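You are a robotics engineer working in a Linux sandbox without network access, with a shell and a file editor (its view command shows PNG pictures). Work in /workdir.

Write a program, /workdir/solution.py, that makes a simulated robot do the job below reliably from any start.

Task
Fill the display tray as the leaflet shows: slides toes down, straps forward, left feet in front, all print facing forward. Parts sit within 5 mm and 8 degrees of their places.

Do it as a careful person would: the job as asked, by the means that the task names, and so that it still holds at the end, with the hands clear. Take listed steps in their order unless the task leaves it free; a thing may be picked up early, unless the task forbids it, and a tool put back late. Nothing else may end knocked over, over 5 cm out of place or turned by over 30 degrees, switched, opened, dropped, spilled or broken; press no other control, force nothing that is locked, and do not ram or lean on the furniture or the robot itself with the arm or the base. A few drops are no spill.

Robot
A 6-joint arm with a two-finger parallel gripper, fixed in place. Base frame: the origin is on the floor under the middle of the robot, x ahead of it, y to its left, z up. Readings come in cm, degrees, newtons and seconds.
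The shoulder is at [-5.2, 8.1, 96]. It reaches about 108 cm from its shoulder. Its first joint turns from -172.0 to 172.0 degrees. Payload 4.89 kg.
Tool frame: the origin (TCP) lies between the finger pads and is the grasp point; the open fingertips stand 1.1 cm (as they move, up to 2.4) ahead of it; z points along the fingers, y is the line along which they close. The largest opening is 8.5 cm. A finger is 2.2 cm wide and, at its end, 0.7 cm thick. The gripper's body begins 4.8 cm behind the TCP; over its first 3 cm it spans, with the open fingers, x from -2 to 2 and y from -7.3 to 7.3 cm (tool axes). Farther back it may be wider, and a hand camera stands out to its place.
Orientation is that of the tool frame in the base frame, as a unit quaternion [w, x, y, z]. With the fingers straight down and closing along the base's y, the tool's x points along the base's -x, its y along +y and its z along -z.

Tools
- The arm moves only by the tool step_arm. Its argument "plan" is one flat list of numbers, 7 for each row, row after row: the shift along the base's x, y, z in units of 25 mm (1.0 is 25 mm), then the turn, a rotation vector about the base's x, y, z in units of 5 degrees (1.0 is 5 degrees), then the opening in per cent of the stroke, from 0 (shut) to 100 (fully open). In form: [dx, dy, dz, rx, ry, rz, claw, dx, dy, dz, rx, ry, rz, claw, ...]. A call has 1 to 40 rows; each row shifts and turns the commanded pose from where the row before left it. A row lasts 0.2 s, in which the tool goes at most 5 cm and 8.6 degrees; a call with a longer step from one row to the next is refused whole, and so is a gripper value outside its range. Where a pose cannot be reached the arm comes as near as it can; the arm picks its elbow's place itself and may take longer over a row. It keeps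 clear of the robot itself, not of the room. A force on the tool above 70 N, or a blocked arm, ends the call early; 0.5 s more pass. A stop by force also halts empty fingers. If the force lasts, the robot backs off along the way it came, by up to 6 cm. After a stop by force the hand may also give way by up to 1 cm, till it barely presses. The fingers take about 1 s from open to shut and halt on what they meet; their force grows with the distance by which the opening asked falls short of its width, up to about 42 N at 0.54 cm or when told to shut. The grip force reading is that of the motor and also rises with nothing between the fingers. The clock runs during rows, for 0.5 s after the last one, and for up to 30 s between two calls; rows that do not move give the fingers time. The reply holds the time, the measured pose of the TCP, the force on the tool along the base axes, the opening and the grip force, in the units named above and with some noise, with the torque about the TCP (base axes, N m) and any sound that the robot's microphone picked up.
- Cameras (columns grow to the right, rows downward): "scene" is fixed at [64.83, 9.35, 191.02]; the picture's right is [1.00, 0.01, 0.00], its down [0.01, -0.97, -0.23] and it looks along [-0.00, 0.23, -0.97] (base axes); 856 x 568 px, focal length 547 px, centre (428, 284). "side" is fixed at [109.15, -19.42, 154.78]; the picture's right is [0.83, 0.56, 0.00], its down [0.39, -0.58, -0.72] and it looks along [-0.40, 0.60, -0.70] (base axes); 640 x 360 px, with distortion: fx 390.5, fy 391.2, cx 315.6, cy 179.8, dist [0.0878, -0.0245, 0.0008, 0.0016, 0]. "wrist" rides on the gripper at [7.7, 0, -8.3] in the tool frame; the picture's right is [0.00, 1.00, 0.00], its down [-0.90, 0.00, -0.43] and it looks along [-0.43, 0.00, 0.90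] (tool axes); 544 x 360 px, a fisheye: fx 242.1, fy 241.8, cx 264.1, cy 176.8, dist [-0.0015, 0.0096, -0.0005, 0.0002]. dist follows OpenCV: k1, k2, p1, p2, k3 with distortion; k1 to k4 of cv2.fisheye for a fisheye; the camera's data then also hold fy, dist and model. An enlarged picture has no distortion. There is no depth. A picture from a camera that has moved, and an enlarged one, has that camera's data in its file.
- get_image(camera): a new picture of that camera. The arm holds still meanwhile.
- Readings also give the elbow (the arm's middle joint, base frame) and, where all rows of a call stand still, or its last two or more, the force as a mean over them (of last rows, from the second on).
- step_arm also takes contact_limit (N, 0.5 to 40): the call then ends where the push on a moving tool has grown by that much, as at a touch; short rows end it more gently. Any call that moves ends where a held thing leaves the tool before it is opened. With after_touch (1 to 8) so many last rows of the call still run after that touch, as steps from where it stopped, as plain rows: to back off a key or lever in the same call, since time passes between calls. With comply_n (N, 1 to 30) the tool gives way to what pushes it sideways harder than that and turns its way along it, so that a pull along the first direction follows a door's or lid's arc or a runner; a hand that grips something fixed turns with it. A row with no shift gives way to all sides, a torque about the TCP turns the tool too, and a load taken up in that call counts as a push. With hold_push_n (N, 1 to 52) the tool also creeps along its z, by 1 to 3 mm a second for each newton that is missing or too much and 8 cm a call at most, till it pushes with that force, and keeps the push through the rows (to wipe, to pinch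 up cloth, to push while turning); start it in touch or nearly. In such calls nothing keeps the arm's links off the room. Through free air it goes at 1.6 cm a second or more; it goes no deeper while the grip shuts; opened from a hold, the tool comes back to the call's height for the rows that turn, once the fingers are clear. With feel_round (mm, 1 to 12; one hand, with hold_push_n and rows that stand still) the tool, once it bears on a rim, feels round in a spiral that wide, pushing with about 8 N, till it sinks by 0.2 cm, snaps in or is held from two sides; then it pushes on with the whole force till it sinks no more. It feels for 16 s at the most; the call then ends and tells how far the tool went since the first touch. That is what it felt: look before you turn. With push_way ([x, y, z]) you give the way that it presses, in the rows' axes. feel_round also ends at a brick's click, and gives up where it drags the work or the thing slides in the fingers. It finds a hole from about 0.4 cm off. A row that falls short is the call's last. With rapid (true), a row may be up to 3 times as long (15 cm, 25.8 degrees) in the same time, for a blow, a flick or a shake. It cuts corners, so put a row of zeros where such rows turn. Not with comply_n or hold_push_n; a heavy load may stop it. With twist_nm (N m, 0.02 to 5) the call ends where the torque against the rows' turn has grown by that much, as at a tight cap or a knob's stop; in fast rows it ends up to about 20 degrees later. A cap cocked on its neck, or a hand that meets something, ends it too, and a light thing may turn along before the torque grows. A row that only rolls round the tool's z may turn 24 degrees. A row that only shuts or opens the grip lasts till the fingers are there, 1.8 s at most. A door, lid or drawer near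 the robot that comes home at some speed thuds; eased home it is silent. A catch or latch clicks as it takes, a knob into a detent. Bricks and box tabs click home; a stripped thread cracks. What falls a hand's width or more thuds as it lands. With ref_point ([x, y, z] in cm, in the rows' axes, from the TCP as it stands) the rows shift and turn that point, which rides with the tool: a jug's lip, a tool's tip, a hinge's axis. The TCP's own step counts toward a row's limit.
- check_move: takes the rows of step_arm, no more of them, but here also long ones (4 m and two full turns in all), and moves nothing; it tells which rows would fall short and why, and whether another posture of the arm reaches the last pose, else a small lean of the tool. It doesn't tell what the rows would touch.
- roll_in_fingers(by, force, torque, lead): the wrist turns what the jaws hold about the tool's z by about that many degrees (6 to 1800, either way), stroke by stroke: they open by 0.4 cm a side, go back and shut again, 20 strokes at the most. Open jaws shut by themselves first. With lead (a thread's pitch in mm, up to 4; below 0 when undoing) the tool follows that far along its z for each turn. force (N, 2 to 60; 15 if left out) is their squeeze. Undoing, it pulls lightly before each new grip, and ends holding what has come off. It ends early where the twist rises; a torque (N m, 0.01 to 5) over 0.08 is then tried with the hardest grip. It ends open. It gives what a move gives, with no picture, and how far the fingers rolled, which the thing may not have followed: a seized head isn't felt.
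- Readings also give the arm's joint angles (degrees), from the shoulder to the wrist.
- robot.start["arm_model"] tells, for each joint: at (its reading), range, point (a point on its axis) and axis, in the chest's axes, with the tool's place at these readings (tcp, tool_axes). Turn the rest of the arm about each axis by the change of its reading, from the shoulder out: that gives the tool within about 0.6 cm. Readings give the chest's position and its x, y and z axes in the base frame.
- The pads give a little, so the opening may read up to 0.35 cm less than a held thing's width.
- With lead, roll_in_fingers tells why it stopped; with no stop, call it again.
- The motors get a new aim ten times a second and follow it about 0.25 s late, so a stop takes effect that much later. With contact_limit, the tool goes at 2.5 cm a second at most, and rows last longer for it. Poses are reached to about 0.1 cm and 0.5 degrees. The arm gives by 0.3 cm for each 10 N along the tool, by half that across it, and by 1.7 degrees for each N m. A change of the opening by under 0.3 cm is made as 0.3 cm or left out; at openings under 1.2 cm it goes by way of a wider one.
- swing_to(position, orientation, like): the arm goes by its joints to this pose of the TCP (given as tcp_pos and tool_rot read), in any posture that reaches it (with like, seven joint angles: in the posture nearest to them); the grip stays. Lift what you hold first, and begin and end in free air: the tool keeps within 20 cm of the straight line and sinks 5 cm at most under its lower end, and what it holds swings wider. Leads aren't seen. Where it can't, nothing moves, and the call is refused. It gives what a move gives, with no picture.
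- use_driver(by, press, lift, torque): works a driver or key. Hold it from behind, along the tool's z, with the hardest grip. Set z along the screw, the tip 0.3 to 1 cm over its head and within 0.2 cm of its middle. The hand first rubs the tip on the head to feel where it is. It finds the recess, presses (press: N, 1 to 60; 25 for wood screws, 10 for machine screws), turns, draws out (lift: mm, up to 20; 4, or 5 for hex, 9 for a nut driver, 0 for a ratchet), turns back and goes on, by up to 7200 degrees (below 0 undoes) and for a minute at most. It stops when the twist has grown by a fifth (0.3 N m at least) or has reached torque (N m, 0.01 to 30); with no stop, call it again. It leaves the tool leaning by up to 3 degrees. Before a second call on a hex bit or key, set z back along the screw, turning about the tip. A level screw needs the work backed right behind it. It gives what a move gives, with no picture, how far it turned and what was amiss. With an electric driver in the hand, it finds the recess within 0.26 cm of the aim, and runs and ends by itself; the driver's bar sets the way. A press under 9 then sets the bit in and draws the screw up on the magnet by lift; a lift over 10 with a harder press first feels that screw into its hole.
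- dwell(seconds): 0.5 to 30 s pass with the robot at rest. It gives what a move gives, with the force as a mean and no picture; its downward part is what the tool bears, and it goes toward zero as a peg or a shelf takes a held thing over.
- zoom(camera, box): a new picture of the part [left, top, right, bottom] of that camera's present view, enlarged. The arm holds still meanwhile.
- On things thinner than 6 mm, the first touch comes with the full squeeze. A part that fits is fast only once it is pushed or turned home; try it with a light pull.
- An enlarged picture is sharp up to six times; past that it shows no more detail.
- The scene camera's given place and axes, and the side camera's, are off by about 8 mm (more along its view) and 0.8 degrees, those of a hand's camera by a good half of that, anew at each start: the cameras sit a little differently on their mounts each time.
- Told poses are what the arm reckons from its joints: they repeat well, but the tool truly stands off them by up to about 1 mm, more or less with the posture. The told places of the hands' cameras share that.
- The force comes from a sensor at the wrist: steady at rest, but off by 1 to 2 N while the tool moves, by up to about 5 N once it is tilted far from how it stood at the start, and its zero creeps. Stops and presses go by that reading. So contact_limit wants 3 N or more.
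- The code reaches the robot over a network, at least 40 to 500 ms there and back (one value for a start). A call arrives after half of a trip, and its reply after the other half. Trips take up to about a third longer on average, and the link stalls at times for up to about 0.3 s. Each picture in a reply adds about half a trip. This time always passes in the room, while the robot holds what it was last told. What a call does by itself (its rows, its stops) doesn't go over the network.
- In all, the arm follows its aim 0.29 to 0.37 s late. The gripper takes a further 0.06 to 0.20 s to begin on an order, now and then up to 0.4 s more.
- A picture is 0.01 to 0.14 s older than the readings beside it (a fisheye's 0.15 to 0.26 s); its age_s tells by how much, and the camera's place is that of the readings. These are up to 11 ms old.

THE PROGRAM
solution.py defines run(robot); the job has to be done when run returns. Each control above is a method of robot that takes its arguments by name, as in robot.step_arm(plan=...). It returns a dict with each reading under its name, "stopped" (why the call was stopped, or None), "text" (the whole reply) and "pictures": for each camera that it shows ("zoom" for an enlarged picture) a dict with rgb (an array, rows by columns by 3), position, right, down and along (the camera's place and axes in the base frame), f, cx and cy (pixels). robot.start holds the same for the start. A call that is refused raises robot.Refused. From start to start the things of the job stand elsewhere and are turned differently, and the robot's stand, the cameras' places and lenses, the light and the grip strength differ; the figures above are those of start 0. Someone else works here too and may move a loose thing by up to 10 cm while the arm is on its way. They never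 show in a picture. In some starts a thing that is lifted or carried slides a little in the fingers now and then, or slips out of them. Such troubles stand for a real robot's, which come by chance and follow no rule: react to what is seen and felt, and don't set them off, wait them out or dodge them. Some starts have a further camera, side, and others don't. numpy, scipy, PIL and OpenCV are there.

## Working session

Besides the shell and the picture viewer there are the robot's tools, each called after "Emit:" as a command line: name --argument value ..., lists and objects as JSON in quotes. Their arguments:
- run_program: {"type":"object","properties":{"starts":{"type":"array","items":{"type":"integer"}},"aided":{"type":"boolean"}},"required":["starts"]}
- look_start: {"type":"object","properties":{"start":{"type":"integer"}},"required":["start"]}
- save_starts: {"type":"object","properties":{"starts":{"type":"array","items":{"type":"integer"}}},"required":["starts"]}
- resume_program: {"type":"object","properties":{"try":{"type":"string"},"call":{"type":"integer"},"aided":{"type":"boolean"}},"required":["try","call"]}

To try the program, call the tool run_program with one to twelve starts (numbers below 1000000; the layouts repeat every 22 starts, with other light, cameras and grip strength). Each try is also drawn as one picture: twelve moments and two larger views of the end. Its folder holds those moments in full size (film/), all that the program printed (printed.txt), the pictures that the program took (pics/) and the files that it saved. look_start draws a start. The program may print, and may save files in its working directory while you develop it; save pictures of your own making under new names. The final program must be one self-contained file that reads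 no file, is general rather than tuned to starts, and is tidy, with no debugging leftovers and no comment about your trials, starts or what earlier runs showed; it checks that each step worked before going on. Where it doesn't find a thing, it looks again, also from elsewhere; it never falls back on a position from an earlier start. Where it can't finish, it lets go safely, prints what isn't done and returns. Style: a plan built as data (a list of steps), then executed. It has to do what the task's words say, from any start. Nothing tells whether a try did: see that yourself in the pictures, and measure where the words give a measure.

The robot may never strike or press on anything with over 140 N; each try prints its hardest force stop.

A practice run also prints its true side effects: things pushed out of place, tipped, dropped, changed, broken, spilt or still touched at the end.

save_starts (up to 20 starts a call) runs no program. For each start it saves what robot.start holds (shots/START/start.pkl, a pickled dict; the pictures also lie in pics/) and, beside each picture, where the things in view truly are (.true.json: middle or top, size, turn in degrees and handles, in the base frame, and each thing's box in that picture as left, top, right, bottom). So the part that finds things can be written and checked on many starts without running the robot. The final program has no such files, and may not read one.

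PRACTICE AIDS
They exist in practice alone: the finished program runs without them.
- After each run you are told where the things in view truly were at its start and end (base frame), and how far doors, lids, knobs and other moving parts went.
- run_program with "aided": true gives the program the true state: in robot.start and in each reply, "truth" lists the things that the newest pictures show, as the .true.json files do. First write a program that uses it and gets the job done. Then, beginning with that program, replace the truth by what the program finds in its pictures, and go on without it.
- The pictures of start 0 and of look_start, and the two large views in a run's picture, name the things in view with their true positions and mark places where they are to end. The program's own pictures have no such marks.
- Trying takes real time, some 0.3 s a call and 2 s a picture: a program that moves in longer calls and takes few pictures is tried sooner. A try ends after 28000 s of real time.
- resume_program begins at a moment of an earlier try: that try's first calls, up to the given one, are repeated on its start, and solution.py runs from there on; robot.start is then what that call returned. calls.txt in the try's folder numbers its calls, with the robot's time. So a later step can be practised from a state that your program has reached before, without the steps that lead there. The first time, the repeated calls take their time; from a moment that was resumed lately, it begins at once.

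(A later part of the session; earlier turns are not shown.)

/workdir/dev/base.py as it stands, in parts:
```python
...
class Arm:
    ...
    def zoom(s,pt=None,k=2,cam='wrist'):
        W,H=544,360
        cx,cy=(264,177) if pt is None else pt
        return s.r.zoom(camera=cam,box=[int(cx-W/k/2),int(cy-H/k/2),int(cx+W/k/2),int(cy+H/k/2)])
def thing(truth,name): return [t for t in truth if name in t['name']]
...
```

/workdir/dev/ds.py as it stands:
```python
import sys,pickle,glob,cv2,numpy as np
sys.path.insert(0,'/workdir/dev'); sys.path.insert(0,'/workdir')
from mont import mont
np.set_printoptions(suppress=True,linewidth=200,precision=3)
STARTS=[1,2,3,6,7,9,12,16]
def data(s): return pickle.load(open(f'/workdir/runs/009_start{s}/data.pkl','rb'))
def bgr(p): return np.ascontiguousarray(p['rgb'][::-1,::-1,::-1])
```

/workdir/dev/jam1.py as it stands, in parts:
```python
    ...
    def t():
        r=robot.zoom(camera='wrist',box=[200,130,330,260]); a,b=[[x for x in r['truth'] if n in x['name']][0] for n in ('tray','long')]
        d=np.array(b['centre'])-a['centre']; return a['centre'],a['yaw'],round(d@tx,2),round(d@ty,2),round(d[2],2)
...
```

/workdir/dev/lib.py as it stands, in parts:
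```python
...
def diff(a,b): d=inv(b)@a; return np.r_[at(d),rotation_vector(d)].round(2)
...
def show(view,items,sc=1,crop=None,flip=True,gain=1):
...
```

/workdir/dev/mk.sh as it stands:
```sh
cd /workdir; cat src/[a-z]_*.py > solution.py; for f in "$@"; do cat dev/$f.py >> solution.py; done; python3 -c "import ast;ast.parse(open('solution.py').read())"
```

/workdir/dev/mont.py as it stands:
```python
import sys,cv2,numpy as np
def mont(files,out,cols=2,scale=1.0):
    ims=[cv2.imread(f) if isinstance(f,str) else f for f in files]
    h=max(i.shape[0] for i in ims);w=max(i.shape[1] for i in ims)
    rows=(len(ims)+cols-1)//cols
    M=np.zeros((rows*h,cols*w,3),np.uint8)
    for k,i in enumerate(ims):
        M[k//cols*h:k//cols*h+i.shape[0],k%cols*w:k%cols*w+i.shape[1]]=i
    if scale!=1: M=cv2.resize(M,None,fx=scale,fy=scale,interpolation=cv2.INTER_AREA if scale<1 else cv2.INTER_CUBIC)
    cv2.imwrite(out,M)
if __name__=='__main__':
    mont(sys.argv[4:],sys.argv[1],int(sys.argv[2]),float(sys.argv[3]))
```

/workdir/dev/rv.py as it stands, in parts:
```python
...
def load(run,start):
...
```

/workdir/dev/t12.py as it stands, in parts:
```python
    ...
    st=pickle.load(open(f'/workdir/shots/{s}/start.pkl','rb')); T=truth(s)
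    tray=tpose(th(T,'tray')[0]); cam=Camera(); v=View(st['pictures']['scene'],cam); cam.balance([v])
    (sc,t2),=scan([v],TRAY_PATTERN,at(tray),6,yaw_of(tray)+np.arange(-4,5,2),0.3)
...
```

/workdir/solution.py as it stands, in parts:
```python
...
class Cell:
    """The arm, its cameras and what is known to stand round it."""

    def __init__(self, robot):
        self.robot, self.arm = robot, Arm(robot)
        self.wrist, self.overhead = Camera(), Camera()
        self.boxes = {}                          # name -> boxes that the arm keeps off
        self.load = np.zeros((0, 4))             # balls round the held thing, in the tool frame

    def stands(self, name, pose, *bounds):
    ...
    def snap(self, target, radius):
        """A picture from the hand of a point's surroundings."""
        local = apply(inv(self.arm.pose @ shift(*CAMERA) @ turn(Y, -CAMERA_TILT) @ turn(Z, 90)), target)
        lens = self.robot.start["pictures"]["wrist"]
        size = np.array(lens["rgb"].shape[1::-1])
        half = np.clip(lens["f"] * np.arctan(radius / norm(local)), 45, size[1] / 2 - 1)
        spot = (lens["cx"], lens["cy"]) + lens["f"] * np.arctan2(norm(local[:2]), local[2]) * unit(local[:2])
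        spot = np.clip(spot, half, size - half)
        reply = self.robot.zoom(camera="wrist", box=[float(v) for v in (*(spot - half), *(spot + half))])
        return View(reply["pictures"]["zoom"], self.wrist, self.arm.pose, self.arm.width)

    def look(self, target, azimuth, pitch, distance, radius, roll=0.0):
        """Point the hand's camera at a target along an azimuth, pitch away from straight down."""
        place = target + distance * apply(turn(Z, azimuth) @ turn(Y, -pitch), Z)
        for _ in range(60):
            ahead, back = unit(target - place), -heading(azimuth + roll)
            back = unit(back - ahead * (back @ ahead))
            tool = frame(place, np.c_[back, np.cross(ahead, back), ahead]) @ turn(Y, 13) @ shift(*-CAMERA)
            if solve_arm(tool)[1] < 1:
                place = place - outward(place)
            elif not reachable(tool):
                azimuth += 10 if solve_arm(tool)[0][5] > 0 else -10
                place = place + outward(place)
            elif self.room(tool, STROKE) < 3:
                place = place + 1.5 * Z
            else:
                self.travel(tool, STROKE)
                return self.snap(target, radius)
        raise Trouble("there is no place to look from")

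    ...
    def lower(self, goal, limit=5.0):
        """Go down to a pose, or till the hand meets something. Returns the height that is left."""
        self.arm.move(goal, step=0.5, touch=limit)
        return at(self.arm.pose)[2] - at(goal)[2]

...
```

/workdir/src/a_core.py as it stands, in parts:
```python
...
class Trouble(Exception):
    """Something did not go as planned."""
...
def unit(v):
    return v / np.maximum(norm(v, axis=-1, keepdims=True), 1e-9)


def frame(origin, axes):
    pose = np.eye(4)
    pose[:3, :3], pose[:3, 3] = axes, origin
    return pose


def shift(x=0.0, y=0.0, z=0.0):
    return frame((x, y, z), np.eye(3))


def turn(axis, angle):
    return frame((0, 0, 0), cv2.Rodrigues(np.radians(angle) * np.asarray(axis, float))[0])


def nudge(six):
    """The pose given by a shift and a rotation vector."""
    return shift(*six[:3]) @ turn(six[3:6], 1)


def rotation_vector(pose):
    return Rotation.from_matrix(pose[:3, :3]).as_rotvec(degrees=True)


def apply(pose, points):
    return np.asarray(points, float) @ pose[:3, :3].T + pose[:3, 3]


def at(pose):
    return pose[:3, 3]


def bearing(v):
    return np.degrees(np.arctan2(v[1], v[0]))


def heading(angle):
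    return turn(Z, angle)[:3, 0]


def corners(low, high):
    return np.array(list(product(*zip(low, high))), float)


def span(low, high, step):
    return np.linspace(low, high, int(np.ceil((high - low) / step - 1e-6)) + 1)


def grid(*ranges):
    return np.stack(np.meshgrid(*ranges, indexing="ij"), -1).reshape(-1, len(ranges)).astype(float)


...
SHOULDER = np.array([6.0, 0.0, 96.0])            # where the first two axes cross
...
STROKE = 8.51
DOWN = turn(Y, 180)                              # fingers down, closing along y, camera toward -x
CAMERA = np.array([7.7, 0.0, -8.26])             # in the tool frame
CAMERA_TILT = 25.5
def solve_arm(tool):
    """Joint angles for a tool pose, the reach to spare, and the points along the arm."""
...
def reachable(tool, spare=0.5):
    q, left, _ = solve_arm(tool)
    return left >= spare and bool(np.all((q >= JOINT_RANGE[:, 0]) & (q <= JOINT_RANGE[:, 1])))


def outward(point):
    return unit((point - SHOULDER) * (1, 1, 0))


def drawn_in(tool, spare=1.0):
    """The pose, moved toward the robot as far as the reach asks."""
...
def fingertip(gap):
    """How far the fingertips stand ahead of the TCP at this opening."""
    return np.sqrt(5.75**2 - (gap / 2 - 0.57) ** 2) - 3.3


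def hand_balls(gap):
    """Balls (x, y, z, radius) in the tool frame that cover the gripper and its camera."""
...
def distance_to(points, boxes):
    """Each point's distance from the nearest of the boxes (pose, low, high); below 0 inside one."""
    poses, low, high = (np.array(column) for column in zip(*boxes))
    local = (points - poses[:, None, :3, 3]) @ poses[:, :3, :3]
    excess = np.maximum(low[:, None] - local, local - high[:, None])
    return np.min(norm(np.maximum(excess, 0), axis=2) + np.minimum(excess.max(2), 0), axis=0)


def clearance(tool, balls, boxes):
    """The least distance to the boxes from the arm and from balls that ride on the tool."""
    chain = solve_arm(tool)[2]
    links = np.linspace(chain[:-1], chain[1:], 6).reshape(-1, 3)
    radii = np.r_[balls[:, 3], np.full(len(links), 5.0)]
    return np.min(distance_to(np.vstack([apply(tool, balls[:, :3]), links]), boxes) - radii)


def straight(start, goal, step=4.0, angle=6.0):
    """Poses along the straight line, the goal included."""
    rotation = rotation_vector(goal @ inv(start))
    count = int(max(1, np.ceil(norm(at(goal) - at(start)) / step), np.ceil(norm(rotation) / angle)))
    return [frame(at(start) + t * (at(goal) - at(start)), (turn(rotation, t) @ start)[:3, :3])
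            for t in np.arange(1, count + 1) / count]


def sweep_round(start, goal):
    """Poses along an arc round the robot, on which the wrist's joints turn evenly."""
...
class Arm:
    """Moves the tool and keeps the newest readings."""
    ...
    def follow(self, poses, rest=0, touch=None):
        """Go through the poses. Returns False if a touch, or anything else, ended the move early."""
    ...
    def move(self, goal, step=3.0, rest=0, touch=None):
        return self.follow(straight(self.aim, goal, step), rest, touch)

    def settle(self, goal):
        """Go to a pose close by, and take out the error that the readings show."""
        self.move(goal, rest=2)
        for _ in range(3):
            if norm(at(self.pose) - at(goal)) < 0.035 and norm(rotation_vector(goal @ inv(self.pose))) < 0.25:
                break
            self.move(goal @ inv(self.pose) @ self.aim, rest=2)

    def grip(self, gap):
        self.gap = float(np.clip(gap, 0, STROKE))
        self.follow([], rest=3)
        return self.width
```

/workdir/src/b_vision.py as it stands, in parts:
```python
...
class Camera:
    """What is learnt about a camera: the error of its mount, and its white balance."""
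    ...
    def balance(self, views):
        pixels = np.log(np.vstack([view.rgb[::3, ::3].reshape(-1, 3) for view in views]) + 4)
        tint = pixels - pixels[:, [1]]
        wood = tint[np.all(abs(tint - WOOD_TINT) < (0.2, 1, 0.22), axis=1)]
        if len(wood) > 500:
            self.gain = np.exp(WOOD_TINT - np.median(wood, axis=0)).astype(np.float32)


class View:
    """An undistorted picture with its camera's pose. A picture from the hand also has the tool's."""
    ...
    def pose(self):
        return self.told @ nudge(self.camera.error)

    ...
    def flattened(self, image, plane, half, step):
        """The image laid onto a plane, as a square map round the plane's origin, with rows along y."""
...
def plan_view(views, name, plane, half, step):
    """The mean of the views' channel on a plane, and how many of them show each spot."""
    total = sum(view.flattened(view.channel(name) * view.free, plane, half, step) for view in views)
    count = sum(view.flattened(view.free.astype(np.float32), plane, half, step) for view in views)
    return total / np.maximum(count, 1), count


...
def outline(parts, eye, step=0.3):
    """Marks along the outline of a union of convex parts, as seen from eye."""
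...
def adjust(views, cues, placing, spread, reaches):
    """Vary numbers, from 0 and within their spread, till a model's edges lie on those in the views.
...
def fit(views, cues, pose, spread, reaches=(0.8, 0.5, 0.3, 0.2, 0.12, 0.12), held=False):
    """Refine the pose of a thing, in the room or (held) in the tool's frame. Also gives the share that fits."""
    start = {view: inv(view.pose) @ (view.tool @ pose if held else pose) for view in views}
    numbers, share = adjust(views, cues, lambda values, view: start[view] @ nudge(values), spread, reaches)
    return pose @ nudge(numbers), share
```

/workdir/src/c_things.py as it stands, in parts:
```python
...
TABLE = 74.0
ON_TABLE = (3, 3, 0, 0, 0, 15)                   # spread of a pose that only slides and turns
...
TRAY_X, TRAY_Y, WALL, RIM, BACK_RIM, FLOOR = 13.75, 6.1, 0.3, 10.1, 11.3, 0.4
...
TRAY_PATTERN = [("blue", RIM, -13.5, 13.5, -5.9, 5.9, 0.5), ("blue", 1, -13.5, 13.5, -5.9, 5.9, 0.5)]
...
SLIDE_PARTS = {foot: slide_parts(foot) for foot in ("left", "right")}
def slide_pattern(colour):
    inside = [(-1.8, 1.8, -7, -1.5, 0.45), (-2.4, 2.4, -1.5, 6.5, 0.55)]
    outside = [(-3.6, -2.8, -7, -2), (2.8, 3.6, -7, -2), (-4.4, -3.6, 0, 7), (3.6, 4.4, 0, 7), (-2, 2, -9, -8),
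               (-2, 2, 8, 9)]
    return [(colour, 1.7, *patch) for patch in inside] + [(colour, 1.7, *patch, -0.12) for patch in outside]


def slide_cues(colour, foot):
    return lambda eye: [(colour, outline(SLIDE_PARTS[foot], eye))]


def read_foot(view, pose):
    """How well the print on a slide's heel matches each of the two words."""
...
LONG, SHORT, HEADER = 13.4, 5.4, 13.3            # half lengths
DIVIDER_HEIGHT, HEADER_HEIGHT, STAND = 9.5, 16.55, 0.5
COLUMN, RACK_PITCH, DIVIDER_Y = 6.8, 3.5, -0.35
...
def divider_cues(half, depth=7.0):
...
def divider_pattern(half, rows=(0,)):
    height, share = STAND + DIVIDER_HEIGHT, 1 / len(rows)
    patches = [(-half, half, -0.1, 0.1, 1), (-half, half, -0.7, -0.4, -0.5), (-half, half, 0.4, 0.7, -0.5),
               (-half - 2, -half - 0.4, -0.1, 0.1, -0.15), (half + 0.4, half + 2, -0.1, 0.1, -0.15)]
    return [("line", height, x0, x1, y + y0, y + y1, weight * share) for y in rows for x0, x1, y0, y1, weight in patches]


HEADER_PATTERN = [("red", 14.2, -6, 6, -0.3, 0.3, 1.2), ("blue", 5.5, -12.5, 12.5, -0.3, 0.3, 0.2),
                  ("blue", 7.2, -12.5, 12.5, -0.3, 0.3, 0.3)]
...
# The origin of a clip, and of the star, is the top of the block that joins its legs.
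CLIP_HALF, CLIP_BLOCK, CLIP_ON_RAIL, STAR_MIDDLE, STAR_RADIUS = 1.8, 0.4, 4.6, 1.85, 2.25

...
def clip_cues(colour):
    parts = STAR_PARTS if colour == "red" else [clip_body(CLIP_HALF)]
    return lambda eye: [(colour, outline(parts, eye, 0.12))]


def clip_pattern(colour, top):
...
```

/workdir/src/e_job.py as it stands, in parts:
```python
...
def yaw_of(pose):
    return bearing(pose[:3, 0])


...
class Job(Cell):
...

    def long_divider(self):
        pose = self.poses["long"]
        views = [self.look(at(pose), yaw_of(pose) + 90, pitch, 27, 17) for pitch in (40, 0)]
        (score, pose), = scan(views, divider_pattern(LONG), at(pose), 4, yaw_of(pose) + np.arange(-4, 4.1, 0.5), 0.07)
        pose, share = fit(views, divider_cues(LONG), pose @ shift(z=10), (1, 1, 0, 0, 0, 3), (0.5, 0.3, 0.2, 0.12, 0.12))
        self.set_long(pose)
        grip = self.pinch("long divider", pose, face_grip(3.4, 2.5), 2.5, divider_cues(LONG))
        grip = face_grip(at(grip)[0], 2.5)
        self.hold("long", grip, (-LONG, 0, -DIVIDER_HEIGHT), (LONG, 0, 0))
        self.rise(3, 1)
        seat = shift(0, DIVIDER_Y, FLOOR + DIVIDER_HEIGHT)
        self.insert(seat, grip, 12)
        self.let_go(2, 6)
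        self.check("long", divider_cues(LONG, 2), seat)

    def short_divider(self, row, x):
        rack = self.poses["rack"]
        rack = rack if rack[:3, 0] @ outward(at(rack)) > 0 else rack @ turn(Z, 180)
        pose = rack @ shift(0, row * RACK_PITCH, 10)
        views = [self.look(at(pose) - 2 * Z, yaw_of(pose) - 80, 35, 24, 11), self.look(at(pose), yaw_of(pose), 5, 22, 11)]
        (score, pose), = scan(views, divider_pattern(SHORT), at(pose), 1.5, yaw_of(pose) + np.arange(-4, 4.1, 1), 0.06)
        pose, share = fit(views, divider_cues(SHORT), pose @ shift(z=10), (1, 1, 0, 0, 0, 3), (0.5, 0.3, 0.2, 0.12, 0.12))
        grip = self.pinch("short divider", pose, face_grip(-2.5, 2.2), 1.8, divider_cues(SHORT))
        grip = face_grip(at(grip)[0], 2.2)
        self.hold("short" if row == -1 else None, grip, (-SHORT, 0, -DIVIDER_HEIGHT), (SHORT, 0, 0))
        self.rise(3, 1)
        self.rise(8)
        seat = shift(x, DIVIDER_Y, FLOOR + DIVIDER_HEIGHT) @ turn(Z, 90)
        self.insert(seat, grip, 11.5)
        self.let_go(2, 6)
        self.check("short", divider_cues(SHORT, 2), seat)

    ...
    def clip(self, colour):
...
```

Emit:
resume_program --try "runs/011_start1" --call 49 --aided true

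```text
start 1: the program ran to its end; ended at 197 s after 73 calls; force stops 0; side effects: show long is still touched; picture: runs/013_start1/film.png
truly, at the start (base frame, cm): display tray middle [55.4, 55.3, 79.6], turned -40.0 degrees; long divider middle [47.4, 47.1, 79.2], turned -42.0 degrees; short divider middle [80.2, 26.5, 79.2], turned 35.0 degrees; short divider middle [82.3, 23.7, 79.2], turned 35.0 degrees; short divider middle [84.3, 20.8, 79.2], turned 35.0 degrees; pink left-foot toddler slide middle [31.5, 58.6, 76.4], turned -42.0 degrees; pink right-foot toddler slide middle [80.7, 39.0, 76.4], turned 141.0 degrees; pink size clip middle [42.2, 41.6, 77.1], turned -49.0 degrees; green left-foot toddler slide middle [61.4, 31.1, 76.4], turned -44.0 degrees; green right-foot toddler slide middle [52.2, 84.3, 76.4], turned -37.0 degrees; green size clip middle [34.9, 49.9, 77.1], turned -49.0 degrees; orange left-foot toddler slide middle [32.7, 84.6, 76.4], turned 123.0 degrees; orange right-foot toddler slide middle [74.2, 44.5, 76.4], turned -43.0 degrees; orange size clip middle [45.8, 37.5, 77.1], turned -49.0 degrees; purple left-foot toddler slide middle [68.6, 26.2, 76.4], turned 136.0 degrees; purple right-foot toddler slide middle [25.0, 66.2, 76.4], turned -47.0 degrees
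truly, at the end (base frame, cm): display tray middle [55.0, 54.7, 79.6], turned -38.0 degrees; long divider middle [55.1, 54.8, 83.4], turned -40.0 degrees; short divider middle [80.2, 26.5, 79.2], turned 35.0 degrees; short divider middle [82.3, 23.7, 79.2], turned 35.0 degrees; short divider middle [84.3, 20.8, 79.2], turned 35.0 degrees; pink left-foot toddler slide middle [31.5, 58.6, 76.4], turned -42.0 degrees; pink right-foot toddler slide middle [80.7, 39.0, 76.4], turned 141.0 degrees; pink size clip middle [42.2, 41.6, 77.1], turned -49.0 degrees; green left-foot toddler slide middle [61.4, 31.1, 76.4], turned -44.0 degrees; green right-foot toddler slide middle [52.2, 84.3, 76.4], turned -37.0 degrees; green size clip middle [34.9, 49.9, 77.1], turned -49.0 degrees; orange left-foot toddler slide middle [32.7, 84.6, 76.4], turned 123.0 degrees; orange right-foot toddler slide middle [74.2, 44.5, 76.4], turned -43.0 degrees; orange size clip middle [45.8, 37.5, 77.1], turned -49.0 degrees; purple left-foot toddler slide middle [68.6, 26.2, 76.4], turned 136.0 degrees; purple right-foot toddler slide middle [25.0, 66.2, 76.4], turned -47.0 degrees
0.1 False 0.07 0.17 [1.3 0.  0.7] ([55.3, 55.0, 79.6], -40.0, np.float64(0.01), np.float64(0.14), np.float64(5.0))
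0 False -0.04 0.19 [1.1 0.1 0.7] ([55.3, 55.0, 79.6], -40.0, np.float64(0.0), np.float64(0.0), np.float64(5.0))
-0.05 False -0.09 -0.08 [ 1.  -0.5 -0.2] ([55.3, 55.1, 79.7], -40.0, np.float64(0.06), np.float64(-0.08), np.float64(4.7))
-0.1 False -0.11 -0.36 [ 0.8 -0.8  1. ] ([55.3, 55.1, 79.6], -40.0, np.float64(0.06), np.float64(-0.08), np.float64(4.6))
-0.15 False -0.16 -0.35 [ 0.8 -0.2  0.5] ([55.2, 55.0, 79.7], -40.0, np.float64(0.06), np.float64(-0.08), np.float64(4.5))
-0.2 False -0.21 -0.18 [ 0.1  0.1 -1.5] ([55.2, 55.0, 79.8], -40.0, np.float64(0.06), np.float64(-0.08), np.float64(4.6))
-0.25 False -0.21 -0.17 [ 1.2 -0.5  0.1] ([55.1, 54.9, 79.7], -39.0, np.float64(0.08), np.float64(0.06), np.float64(4.6))
-0.3 False -0.3 -0.32 [ 0.5 -0.1 -0.6] ([55.1, 54.9, 79.7], -40.0, np.float64(0.06), np.float64(-0.08), np.float64(4.5))
-0.35 False -0.3 -0.36 [ 0.6 -0.1  0.4] ([55.0, 54.9, 79.7], -39.0, np.float64(0.08), np.float64(0.06), np.float64(4.5))
-0.4 True -0.4 -1.05 [ 0.6 -0.3  1.3] ([54.9, 54.7, 79.6], -38.0, np.float64(0.09), np.float64(0.21), np.float64(3.9))
-0.5 True -0.42 -1.05 [ 0.3 -0.3  0.5] ([55.0, 54.7, 79.6], -38.0, np.float64(0.01), np.float64(0.14), np.float64(3.8))
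```

View /workdir/v/a.png

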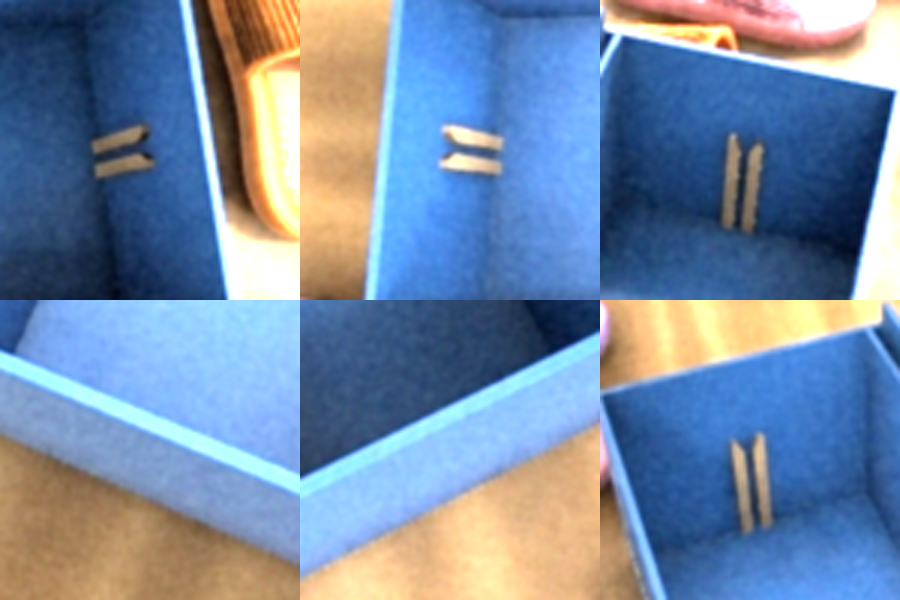

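```bash
cd /workdir && python3 - <<'EOF'
import sys; sys.argv=['x']
exec(open('/workdir/dev/rv.py').read().split("if __name__")[0])
for run in (10,11):
    D,view=load(run,1); print(D['cam'][0].round(2))
    for k in (6,20,21,23): T=D['views'][k]['tray']; print(k,at(T).round(2),round(yaw_of(T),2), [ (t['centre'],t['yaw']) for t in D['views'][k]['truth'] if 'tray' in t['name']])
    v=view(20); print('tool',at(v.tool).round(2),rotation_vector(inv(D['views'][20]['tray']@DOWN)@v.tool).round(2))
    for ks in ([1],[2],[3],[4],[5],[17,18],[20],[21],[22]):
        p,s=fit([view(k) for k in ks],tray_rim,D['views'][6]['tray'],(.3,.3,0,0,0,1),(.25,.2,.15,.1,.1)); print(ks,diff(p,D['views'][6]['tray']),round(s,2))
EOF
grep -n "step_arm" runs/011_start1/calls.txt | sed -n 22,32p; python3 dev/rv.py 11 1 3 0.8 0 20 21 22
```

```text
[ 0.5  -0.44 -0.12  0.25  0.11  0.56]
6 [55.41 55.26 74.  ] -40.27 [([55.4, 55.3, 79.6], -40.0)]
20 [55.41 55.26 74.  ] -40.27 [([55.4, 55.3, 79.6], -40.0)]
21 [55.46 55.22 74.  ] -40.23 [([55.5, 55.2, 79.6], -40.0)]
23 [55.42 55.25 74.  ] -40.7 [([55.5, 55.2, 79.6], -40.0)]
tool [57.78 52.78 95.78] [-0.03  0.25  0.11]
[1] [ 0.02 -0.02  0.    0.    0.   -0.07] 0.53
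[2] [-0.    0.01  0.    0.    0.   -0.05] 0.7
[3] [ 0.02  0.    0.    0.    0.   -0.02] 0.68
[4] [-0.01 -0.    0.    0.    0.    0.05] 0.71
[5] [-0.   -0.    0.    0.    0.    0.07] 0.67
[17, 18] [ 0.06 -0.04  0.    0.    0.   -0.05] 0.58
[20] [0.06 0.01 0.   0.   0.   0.04] 0.72
[21] [-0.    0.    0.    0.    0.   -0.42] 0.8
[22] [ 0.02  0.01  0.    0.    0.   -0.4 ] 0.65
[ 0.61 -0.45 -0.12  0.23 -0.09  0.7 ]
6 [55.4  55.25 74.  ] -40.48 [([55.4, 55.3, 79.6], -40.0)]
20 [55.4  55.25 74.  ] -40.48 [([55.4, 55.3, 79.6], -40.0)]
21 [55.5  55.29 74.  ] -40.47 [([55.4, 55.2, 79.6], -40.0)]
23 [55.33 55.24 74.  ] -40.52 [([55.4, 55.2, 79.6], -40.0)]
tool [57.78 52.8  95.78] [0.04 0.11 0.12]
[1] [ 0.01 -0.02  0.    0.    0.   -0.07] 0.54
[2] [-0.    0.02  0.    0.    0.   -0.03] 0.7
[3] [0.02 0.01 0.   0.   0.   0.  ] 0.67
[4] [-0.01 -0.01  0.    0.    0.    0.03] 0.72
[5] [-0.   -0.    0.    0.    0.    0.03] 0.67
[17, 18] [ 0.1  -0.03  0.    0.    0.    0.03] 0.58
[20] [0.05 0.1  0.   0.   0.   0.01] 0.72
[21] [-0.04 -0.05  0.    0.    0.    0.01] 0.8
[22] [-0.04 -0.05  0.    0.    0.   -0.17] 0.42
42:42 90.8 s step_arm
43:43 93.9 s step_arm
45:45 95.8 s step_arm
46:46 97.3 s step_arm
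47:47 98.8 s step_arm
48:48 100.3 s step_arm
49:49 104.3 s step_arm
50:50 106.2 s step_arm
51:51 107.7 s step_arm
52:52 111.7 s step_arm
54:54 116.1 s step_arm
```

View /workdir/v/a.png

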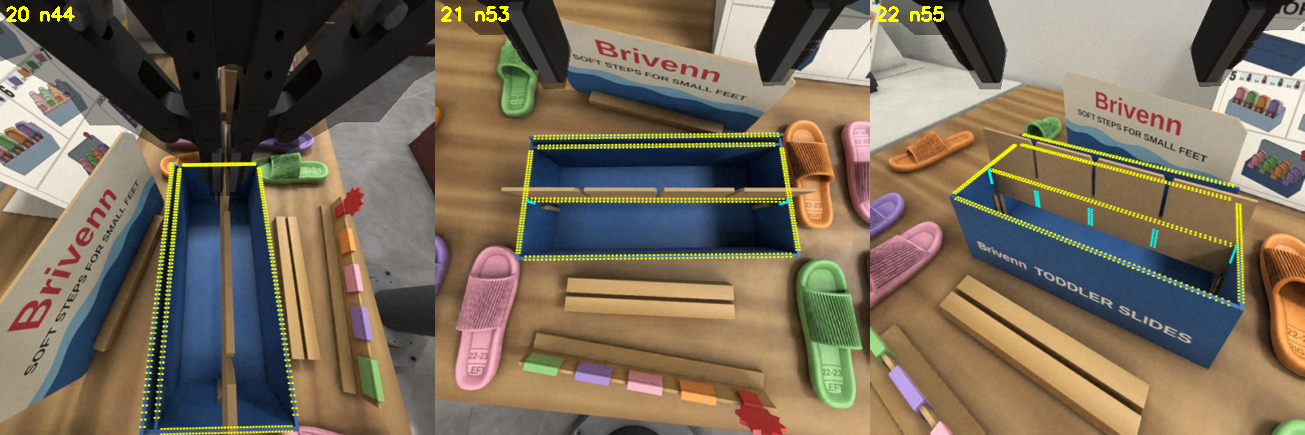

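```bash
cd /workdir && cat > dev/strap1.py <<'EOF'

def run(robot):
    np.set_printoptions(suppress=True,precision=2)
    arm=Arm(robot)
    def t():
        r=robot.zoom(camera='wrist',box=[90,0,450,359]); return [x for x in r['truth'] if 'orange right' in x['name']][0]
    flip=None
    for tilt,sq,fl in ((0,4.0,2.3),(0,3.6,2.3),(-14,4.0,2.3),(-14,3.6,2.3),(-14,0,2.3),(-7,3.6,2.3),(7,3.6,2.3),(0,3.6,1.9),(0,0,1.9),(0,0,2.3)):
        a=t(); P=shift(*a['centre'][:2],74)@turn(Z,a['yaw'])
        if a['tilt']>5: print('tipped'); return
        gs=[P@shift(0,1.4,fl)@turn(X,tilt)@DOWN@turn(Z,f)@shift(z=-fingertip(4.8)) for f in (0,180)]
        g=max(gs,key=lambda g:g[:3,0]@arm.pose[:3,0])
        arm.gap=7.8; arm.move(shift(z=6)@g); ok=arm.move(g,step=.5,touch=6); w=arm.grip(sq); f=arm.force
        arm.move(shift(z=3)@g,step=1,rest=3); b=t(); s1=arm.stopped
        arm.follow([shift(z=5)@g,shift(1,1,8)@g,shift(z=3)@g],rest=3); c=t()
        print(tilt,sq,fl,ok,w,arm.width,'lift',np.array(b['centre'])-a['centre'],b['yaw']-a['yaw'],b['tilt'],'shake',np.array(c['centre'])-a['centre'],c['tilt'],s1 and s1[:50])
        arm.move(shift(z=.1)@g,step=.5,touch=4); arm.grip(7.8); arm.move(shift(z=6)@g,rest=2)
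EOF
sh dev/mk.sh strap1
```

```text
(no output)
```

Emit:
resume_program --try "runs/011_start5" --call 151 --aided true

```text
start 5: the program ran to its end; ended at 535 s after 110 calls; force stops 0; side effects: none; picture: runs/014_start5/film.png
truly, at the start (base frame, cm): display tray middle [47.7, 54.5, 79.6], turned -47.0 degrees; long divider middle [39.9, 46.5, 79.2], turned -51.0 degrees; short divider middle [74.1, 25.0, 79.2], turned 18.0 degrees; short divider middle [75.2, 21.7, 79.2], turned 18.0 degrees; short divider middle [76.3, 18.4, 79.2], turned 18.0 degrees; pink left-foot toddler slide middle [26.1, 60.7, 76.4], turned -44.0 degrees; pink right-foot toddler slide middle [73.4, 37.7, 76.4], turned 134.0 degrees; pink size clip middle [35.5, 41.6, 77.1], turned -44.0 degrees; green left-foot toddler slide middle [54.4, 31.8, 76.4], turned -49.0 degrees; green right-foot toddler slide middle [38.6, 80.9, 76.4], turned -36.0 degrees; green size clip middle [27.6, 49.3, 77.1], turned -44.0 degrees; orange left-foot toddler slide middle [17.6, 78.5, 76.4], turned 139.0 degrees; orange right-foot toddler slide middle [65.9, 44.0, 76.4], turned -48.0 degrees; orange size clip middle [39.4, 37.8, 77.1], turned -44.0 degrees; purple left-foot toddler slide middle [60.8, 25.2, 76.4], turned 140.0 degrees; purple right-foot toddler slide middle [18.6, 64.5, 76.4], turned -47.0 degrees
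truly, at the end (base frame, cm): display tray middle [47.7, 54.6, 79.6], turned -47.0 degrees; long divider middle [47.5, 54.3, 79.1], turned -47.0 degrees; short divider middle [42.8, 59.3, 79.1], turned 43.0 degrees; short divider middle [47.5, 54.3, 79.2], turned 43.0 degrees; short divider middle [52.2, 49.4, 79.1], turned 43.0 degrees; pink left-foot toddler slide middle [26.1, 60.7, 76.4], turned -44.0 degrees; pink right-foot toddler slide middle [73.5, 37.5, 76.4], turned 137.0 degrees; pink size clip middle [35.5, 41.6, 77.1], turned -44.0 degrees; green left-foot toddler slide middle [54.4, 31.8, 76.4], turned -49.0 degrees; green right-foot toddler slide middle [38.6, 80.9, 76.4], turned -36.0 degrees; green size clip middle [27.6, 49.3, 77.1], turned -44.0 degrees; orange left-foot toddler slide middle [17.6, 78.5, 76.4], turned 139.0 degrees; orange right-foot toddler slide middle [66.1, 42.6, 76.4], turned 3.0 degrees; orange size clip middle [39.4, 37.8, 77.1], turned -44.0 degrees; purple left-foot toddler slide middle [60.8, 25.2, 76.4], turned 140.0 degrees; purple right-foot toddler slide middle [56.7, 48.8, 81.9], turned 133.0 degrees
0 4.0 2.3 True 3.68 3.84 lift [0.5 0.3 0. ] 0.0 0 shake [0.5 0.3 0. ] 0 stopped in row 3: the held thing left the tool; th
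0 3.6 2.3 True 3.6 3.47 lift [0.7 0.  0. ] 1.0 0 shake [0.7 0.  0. ] 0 stopped in row 4: the held thing left the tool; th
-14 4.0 2.3 True 4.77 3.97 lift [0.2 0.3 0. ] -1.0 0 shake [0.2 0.3 0. ] 0 stopped in row 4: the held thing left the tool; th
-14 3.6 2.3 True 3.81 3.81 lift [0.  0.  2.9] -1.0 4 shake [0.  0.  2.9] 4 None
-14 0 2.3 True 3.12 1.12 lift [0.1 0.1 4.9] 22.0 74 shake [0.  0.5 4.9] 72 stopped in row 4: the held thing left the tool; th
-7 3.6 2.3 True 3.81 3.81 lift [0.  0.1 2.8] -1.0 2 shake [-0.1  0.   2.8] 2 None
7 3.6 2.3 True 3.87 3.52 lift [0.  0.6 0. ] 0.0 0 shake [0.  0.6 0. ] 0 stopped in row 4: the held thing left the tool; th
0 3.6 1.9 True 3.76 3.65 lift [-0.1 -0.1  0. ] -1.0 0 shake [-0.1 -0.1  0. ] 0 stopped in row 6: the held thing left the tool; th
0 0 1.9 True 3.23 1.6 lift [0.3 0.2 4.6] 3.0 55 shake [ 0.3 -0.4  4.7] 58 None
0 0 2.3 True 3.12 0.0 lift [0.  0.2 2.7] 3.0 29 shake [0.6 0.4 0. ] 0 None
```

```bash
cd /workdir && python3 - <<'EOF'
import sys; sys.argv=['x']
exec(open('/workdir/dev/rv.py').read().split("if __name__")[0])
D,view=load(11,3)
F={f['who']+str(f['views']):f for f in D['fits']}
def P(key): return [f for k,f in F.items() if key in k]
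rack=P('short_divider')[1]['pose']@shift(z=-10); long=P('long_divider')[0]['pose']@shift(z=-10); hd=P('fit<header')[0]['pose']; hd=shift(*at(hd@shift(z=-17))[:2],74)@turn(Z,yaw_of(hd)); star=P('fit<clip[147')[0]['pose']@shift(-11,0,-4.6)
ims=[]
def o(k,pl,z,half=15):
    v=view(k); st=half/200; im=np.ascontiguousarray(np.clip(v.flattened(v.rgb,pl@shift(z=z),200,st),0,255).astype(np.uint8)[::-1,:,::-1])
    for g in range(-14,15,2):
        p=int(200+g/st); cv2.line(im,(p,196),(p,204),(0,255,255),1); cv2.line(im,(196,p),(204,p),(0,255,255),1)
    cv2.putText(im,str(k),(5,20),0,.6,(0,255,255),2); ims.append(im)
o(36,rack,2.2); o(77,rack,2.2); o(21,long,2.2); o(141,hd,2.2); o(147,star,2.2); o(145,hd,2.2)
mont(ims,'/workdir/v/a.png',3)
EOF
```

```text
Traceback (most recent call last):
  File "<stdin>", line 13, in <module>
  File "<stdin>", line 9, in o
  File "<string>", line 331, in flattened
ValueError: operands could not be broadcast together with shapes (401,401,3) (401,401) 
```

View /workdir/v/a.png

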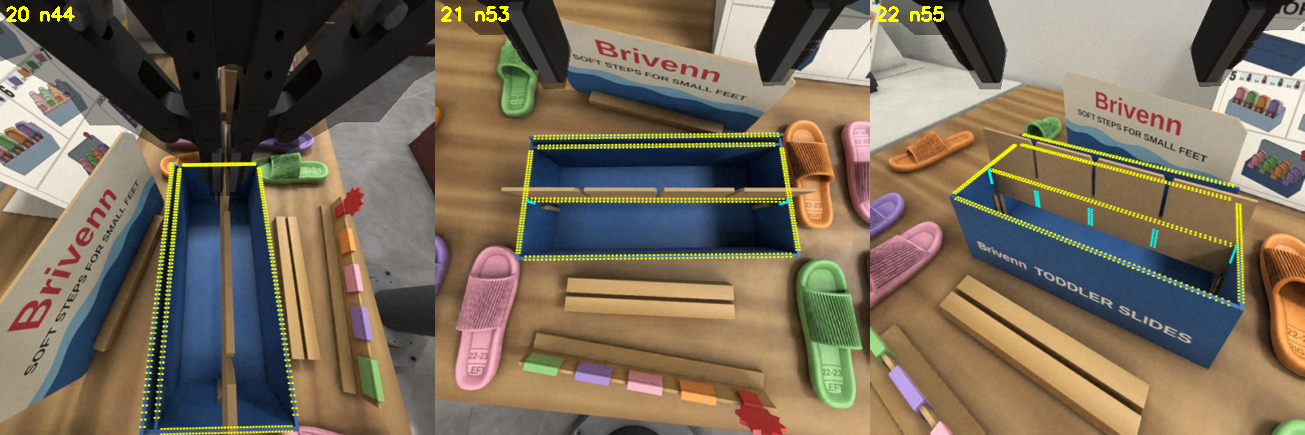

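```bash
cd /workdir && python3 - <<'EOF'
import sys; sys.argv=['x']
exec(open('/workdir/dev/rv.py').read().split("if __name__")[0])
D,view=load(11,3)
F={f['who']+str(f['views']):f for f in D['fits']}
def P(key): return [f for k,f in F.items() if key in k]
rack=P('short_divider')[1]['pose']@shift(z=-10); long=P('long_divider')[0]['pose']@shift(z=-10); hd=P('fit<header')[0]['pose']; hd=shift(*at(hd@shift(z=-17))[:2],74)@turn(Z,yaw_of(hd)); star=P('fit<clip[147')[0]['pose']@shift(-11,0,-4.6)
ims=[]
def o(k,pl,z,half=15):
    v=view(k); st=half/200; im=np.ascontiguousarray(np.clip(np.dstack([v.flattened(np.ascontiguousarray(v.rgb[...,c]),pl@shift(z=z),200,st) for c in range(3)]),0,255).astype(np.uint8)[::-1,:,::-1])
    for g in range(-14,15,2):
        p=int(200+g/st); cv2.line(im,(p,196),(p,204),(0,255,255),1); cv2.line(im,(196,p),(204,p),(0,255,255),1)
    cv2.putText(im,str(k),(5,20),0,.6,(0,255,255),2); ims.append(im)
o(36,rack,2.2); o(77,rack,2.2); o(21,long,2.2); o(141,hd,2.2); o(147,star,2.2); o(6,rack,2.2)
mont(ims,'/workdir/v/a.png',3)
EOF
```

```text
(no output)
```

View /workdir/v/a.png

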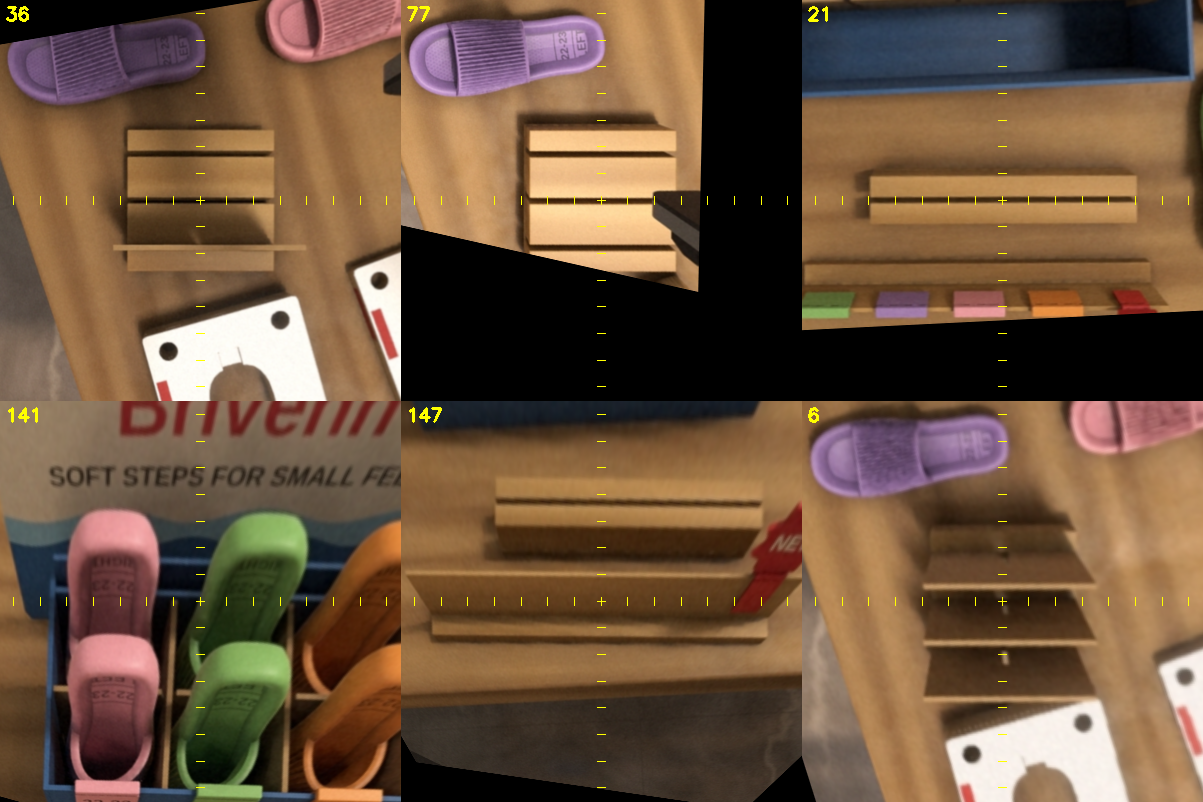

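```bash
cd /workdir && mkdir -p old && cp -r src old/src_v1 && cat > src/d_cell.py <<'EOF'


# ------------------------------------------------------------------------------ moving and looking

class Thing:
    """Boxes that the arm keeps off. A thing stands on the table, or rides on another or on the arm."""

    def __init__(self, cell, *bounds):
        self.cell, self.bounds = cell, np.array(bounds, float)
        self.base = self.local = None
        cell.things.append(self)

    @property
    def pose(self):
        return self.local if self.base is None else self.base.pose @ self.local

    def locate(self, pose, base=None):
        self.base, self.local = base, pose if base is None else inv(base.pose) @ pose

    def points(self, step):
        return np.vstack([grid(*(span(a, b, step) for a, b in zip(*box))) for box in self.bounds])


class Cell:
    """The arm, its cameras and what is known to stand round it."""

    def __init__(self, robot):
        self.robot, self.arm = robot, Arm(robot)
        self.wrist, self.overhead = Camera(), Camera()
        self.things = []

    @property
    def held(self):
        return next((thing for thing in self.things if thing.base is self.arm), None)

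    def obstacles(self, *but):
        return [(thing.pose, *box) for thing in self.things
                if thing.local is not None and thing not in (self.held, *but) for box in thing.bounds]

    def balls(self, gap):
        """Balls that cover the hand and what it holds."""
        if not self.held:
            return hand_balls(gap)
        points = apply(self.held.local, self.held.points(3.0))
        return np.vstack([hand_balls(self.arm.width), np.c_[points, np.full(len(points), 0.3)]])

    def room(self, tool, gap, *but):
        """How far the empty hand and the arm are, at this pose, from all but the given things."""
        return clearance(tool, hand_balls(gap), self.obstacles(*but)) if reachable(tool) else -99

    def travel(self, goal, gap=STROKE):
        """Go to a pose over whatever stands in between. An empty hand opens to gap on the way."""
        arm = self.arm
        arm.gap = arm.gap if self.held else gap
        balls, start = self.balls(max(gap, min(arm.width, STROKE))), arm.aim
        boxes = self.obstacles() + [(shift(z=TABLE), np.array([-200, -200, -9]), np.array([200, 200, 0]))]
        wanted = min(3.0, clearance(start, balls, boxes), clearance(goal, balls, boxes)) - 0.1
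        routes = []
        for level in range(0 if norm(at(goal) - at(start)) < 12 else 18, 50, 6):
            up, down = ([pose] + [drawn_in(shift(z=rise) @ pose)
                                  for rise in span(0, max(0, TABLE + level - at(pose)[2]), 3.5)[1:]]
                        for pose in (start, goal))
            route = up[1:] + sweep_round(up[-1], down[-1]) + down[-2::-1]
            routes.append((min(clearance(pose, balls, boxes) for pose in route), route))
            if routes[-1][0] >= wanted:
                break
        self.go(max(routes, key=lambda item: item[0])[1], rest=2)

    def go(self, poses, rest=0):
        if not self.arm.follow(poses, rest):
            raise Trouble(f"the arm did not get through ({self.arm.stopped})")

    def rise(self, height, step=2.0):
        self.go([drawn_in(pose, 0.4) for pose in straight(self.arm.aim, shift(z=height) @ self.arm.aim, step)])

    def lower(self, goal, limit=5.0):
        """Go down to a pose, or till the hand meets something. Returns the height that is left."""
        self.arm.move(goal, step=0.5, touch=limit)
        return at(self.arm.pose)[2] - at(goal)[2]

    def snap(self, target, radius):
        """A picture from the hand of a point's surroundings."""
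        local = apply(inv(self.arm.pose @ shift(*CAMERA) @ turn(Y, -CAMERA_TILT) @ turn(Z, 90)), target)
        lens = self.robot.start["pictures"]["wrist"]
        size = np.array(lens["rgb"].shape[1::-1])
        half = np.clip(lens["f"] * np.arctan(radius / norm(local)), 45, size[1] / 2 - 1)
        spot = (lens["cx"], lens["cy"]) + lens["f"] * np.arctan2(norm(local[:2]), local[2]) * unit(local[:2])
        spot = np.clip(spot, half, size - half)
        reply = self.robot.zoom(camera="wrist", box=[float(v) for v in (*(spot - half), *(spot + half))])
        return View(reply["pictures"]["zoom"], self.wrist, self.arm.pose, self.arm.width)

    def look(self, target, azimuth, pitch, distance, radius, roll=0.0):
        """Point the hand's camera at a target along an azimuth, pitch away from straight down."""
        place = target + distance * apply(turn(Z, azimuth) @ turn(Y, -pitch), Z)
        for _ in range(60):
            ahead, back = unit(target - place), -heading(azimuth + roll)
            back = unit(back - ahead * (back @ ahead))
            tool = frame(place, np.c_[back, np.cross(ahead, back), ahead]) @ turn(Y, 13) @ shift(*-CAMERA)
            if solve_arm(tool)[1] < 1:
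                place = place - outward(place)
            elif not reachable(tool):
                azimuth += 10 if solve_arm(tool)[0][5] > 0 else -10
                place = place + outward(place)
            elif clearance(tool, self.balls(STROKE), self.obstacles()) < 3:
                place = place + 1.5 * Z
            else:
                self.travel(tool)
                return self.snap(target, radius)
        raise Trouble("there is no place to look from")

    def look_down(self, target, distance, radius):
        return self.look(target, bearing(outward(target)), 8, distance, radius)

    def look_overhead(self):
        rows, columns = self.robot.start["pictures"]["scene"]["rgb"].shape[:2]
        view = View(self.robot.zoom(camera="scene", box=[0, 0, columns, rows])["pictures"]["zoom"], self.overhead)
        self.overhead.balance([view])
        return view
EOF
cat > src/e_parts.py <<'EOF'


# ---------------------------------------------------------------------------------------- the tray

def yaw_of(pose):
    return bearing(pose[:3, 0])


def on_table(pose):
    return shift(*at(pose)[:2], TABLE) @ turn(Z, yaw_of(pose))


def face_grip(x, depth, flip=0):
    """The tool's pose on an upright flat thing, with the pads on its faces, depth under its top."""
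    return shift(x, 0, -depth) @ DOWN @ turn(Z, flip) @ shift(z=-fingertip(0.3))


def tipped(pose, pivot, grip, spare=0.5):
    """The pose of an upright thing, tipped forward about a point as far as the arm's reach asks."""
    poses = [pose @ shift(*pivot) @ turn(X, angle) @ inv(shift(*pivot)) for angle in range(40)]
    return next((pose for pose in poses if solve_arm(pose @ grip)[1] >= spare), poses[-1])


class Tray(Thing):
    def __init__(self, cell):
        super().__init__(cell, ((-TRAY_X, -TRAY_Y, 0), (TRAY_X, TRAY_Y, RIM)),
                         ((-TRAY_X, TRAY_Y - WALL, 0), (TRAY_X, TRAY_Y, BACK_RIM)))

    def look(self, azimuth, pitch, distance, radius, roll=0.0, spot=(0, 0, RIM)):
        return self.cell.look(apply(self.pose, spot), yaw_of(self.pose) + 90 + azimuth, pitch, distance, radius, roll)

    def sight(self, view):
        """Take the tray's rough pose from a wide view. Returns whether it shows there."""
        middle = at(view.pose) + view.pose[:3, 2] * (TABLE - at(view.pose)[2]) / view.pose[2, 2]
        (score, pose), = scan([view], TRAY_PATTERN, middle, 55, bearing(outward(middle)) + np.arange(-180, 0, 4), 0.6)
        self.locate(pose)
        return score > 0.4

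    def calibrate(self):
        """Learn from several views of the tray how the hand's camera is mounted. Returns the views if they fit."""
        camera = self.cell.wrist
        views = [self.look(azimuth, pitch, distance, 20, roll) for azimuth, pitch, distance, roll in
                 ((0, 35, 36, 0), (0, 5, 32, 0), (0, 12, 32, -80), (-70, 35, 32, 0), (70, 35, 32, 0))]
        camera.balance(views)
        (_, pose), = scan(views, TRAY_PATTERN, at(self.pose), 12, yaw_of(self.pose) + np.arange(-20, 21, 2), 0.3)
        error = np.zeros(6)
        for cues, reaches in ((tray_outline, (1.5, 1, 0.6, 0.4, 0.3)), (tray_rim, (0.25, 0.2, 0.15, 0.1, 0.1, 0.1))):
            numbers, share = adjust(views, cues, lambda v, view: inv(view.told @ nudge(error + v[6:])) @ pose @ nudge(v),
                                    ON_TABLE + (0.5, 0.5, 0.9, 0.6, 0.6, 0.6), reaches)
            pose, error = pose @ nudge(numbers), error + numbers[6:]
        self.locate(pose)
        if share > 0.45:
            camera.error = error
            return views

    def track(self, *views):
        """Bring the pose up to date. Returns False if the tray is not about where it was."""
        rough = fit(views, tray_outline, self.pose, (0.5, 0.5, 0, 0, 0, 2), (0.8, 0.5, 0.3))[0]
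        pose, share = max((fit(views, tray_rim, start, (0.2, 0.2, 0, 0, 0, 1), (0.25, 0.15, 0.1, 0.1))
                           for start in (self.pose, rough)), key=lambda item: item[1])
        if share > 0.25:
            self.locate(pose)
        return share > 0.25

    def find(self):
        """Look where the tray was last seen, then round that place from other sides."""
        if self.track(self.look(0, 5, 30, 19)):
            return
        last = self.pose
        for azimuth in (0, 40, -40):
            views = [self.look(azimuth, pitch, 44, 30) for pitch in (5, 35)]
            for _, pose in scan(views, TRAY_PATTERN, at(last), 22, yaw_of(last) + np.arange(-46, 47, 2), 0.3, 2):
                self.locate(fit(views, tray_outline, pose, ON_TABLE, (1.5, 1, 0.6))[0])
                if self.track(self.look(0, 5, 30, 19)):
                    return
                self.locate(last)
        raise Trouble("the tray is not to be found")

    def drag(self, way):
        """Take the tray by its front wall and slide it over the table."""
        cell, wall = self.cell, shift(0, WALL / 2 - TRAY_Y, RIM) @ face_grip(0, 2.2)
        cell.travel(shift(z=5) @ self.pose @ wall, 2.4)
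        if not self.track(cell.snap(apply(self.pose, (0, 0, RIM)), 25)) or cell.lower(self.pose @ wall) > 0.5:
            raise Trouble("the fingers did not get onto the tray's wall")
        cell.arm.grip(0)
        cell.go(straight(cell.arm.aim, shift(*way) @ cell.arm.aim, 0.4), rest=2)
        self.locate(shift(*way) @ self.pose)
        cell.arm.grip(2.4)
        cell.rise(6)
        self.find()


# --------------------------------------------------------------------------------------- the parts

class Part(Thing):
    """A thing that is found, taken, put on its seat and looked at there."""

    stages = ()                                  # on the way in: from height, to height, aim behind the seat
    catch = 0.5                                  # a stop higher than this over a stage's end is a catch
    tolerance = (0.4, 6.0)

    def __init__(self, cell, name, host, seat, *bounds):
        super().__init__(cell, *bounds)
        self.name, self.host, self.seat = name, host, seat

    @property
    def grip(self):
        return inv(self.local)

    @property
    def target(self):
        return self.host.pose @ self.seat

    def ease(self):
        return 0.0

    def find(self):
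        """Look where the part was last seen, then wider and from other sides."""
        if self.pose is not None and self.examine(self.pose):
            return
        for views in self.cell.lookouts(self):
            if any(self.examine(pose) for pose in self.candidates(views)):
                return
        raise Trouble(f"the {self.name} is not to be found")

    def goal(self, height, behind=0.0):
        return shift(*(height * Z + behind * self.host.pose[:3, 1])) @ self.target @ self.grip

    def feed(self):
        """Lower the part to its seat. Where it catches, lift it, look again and aim a little aside."""
        cell = self.cell
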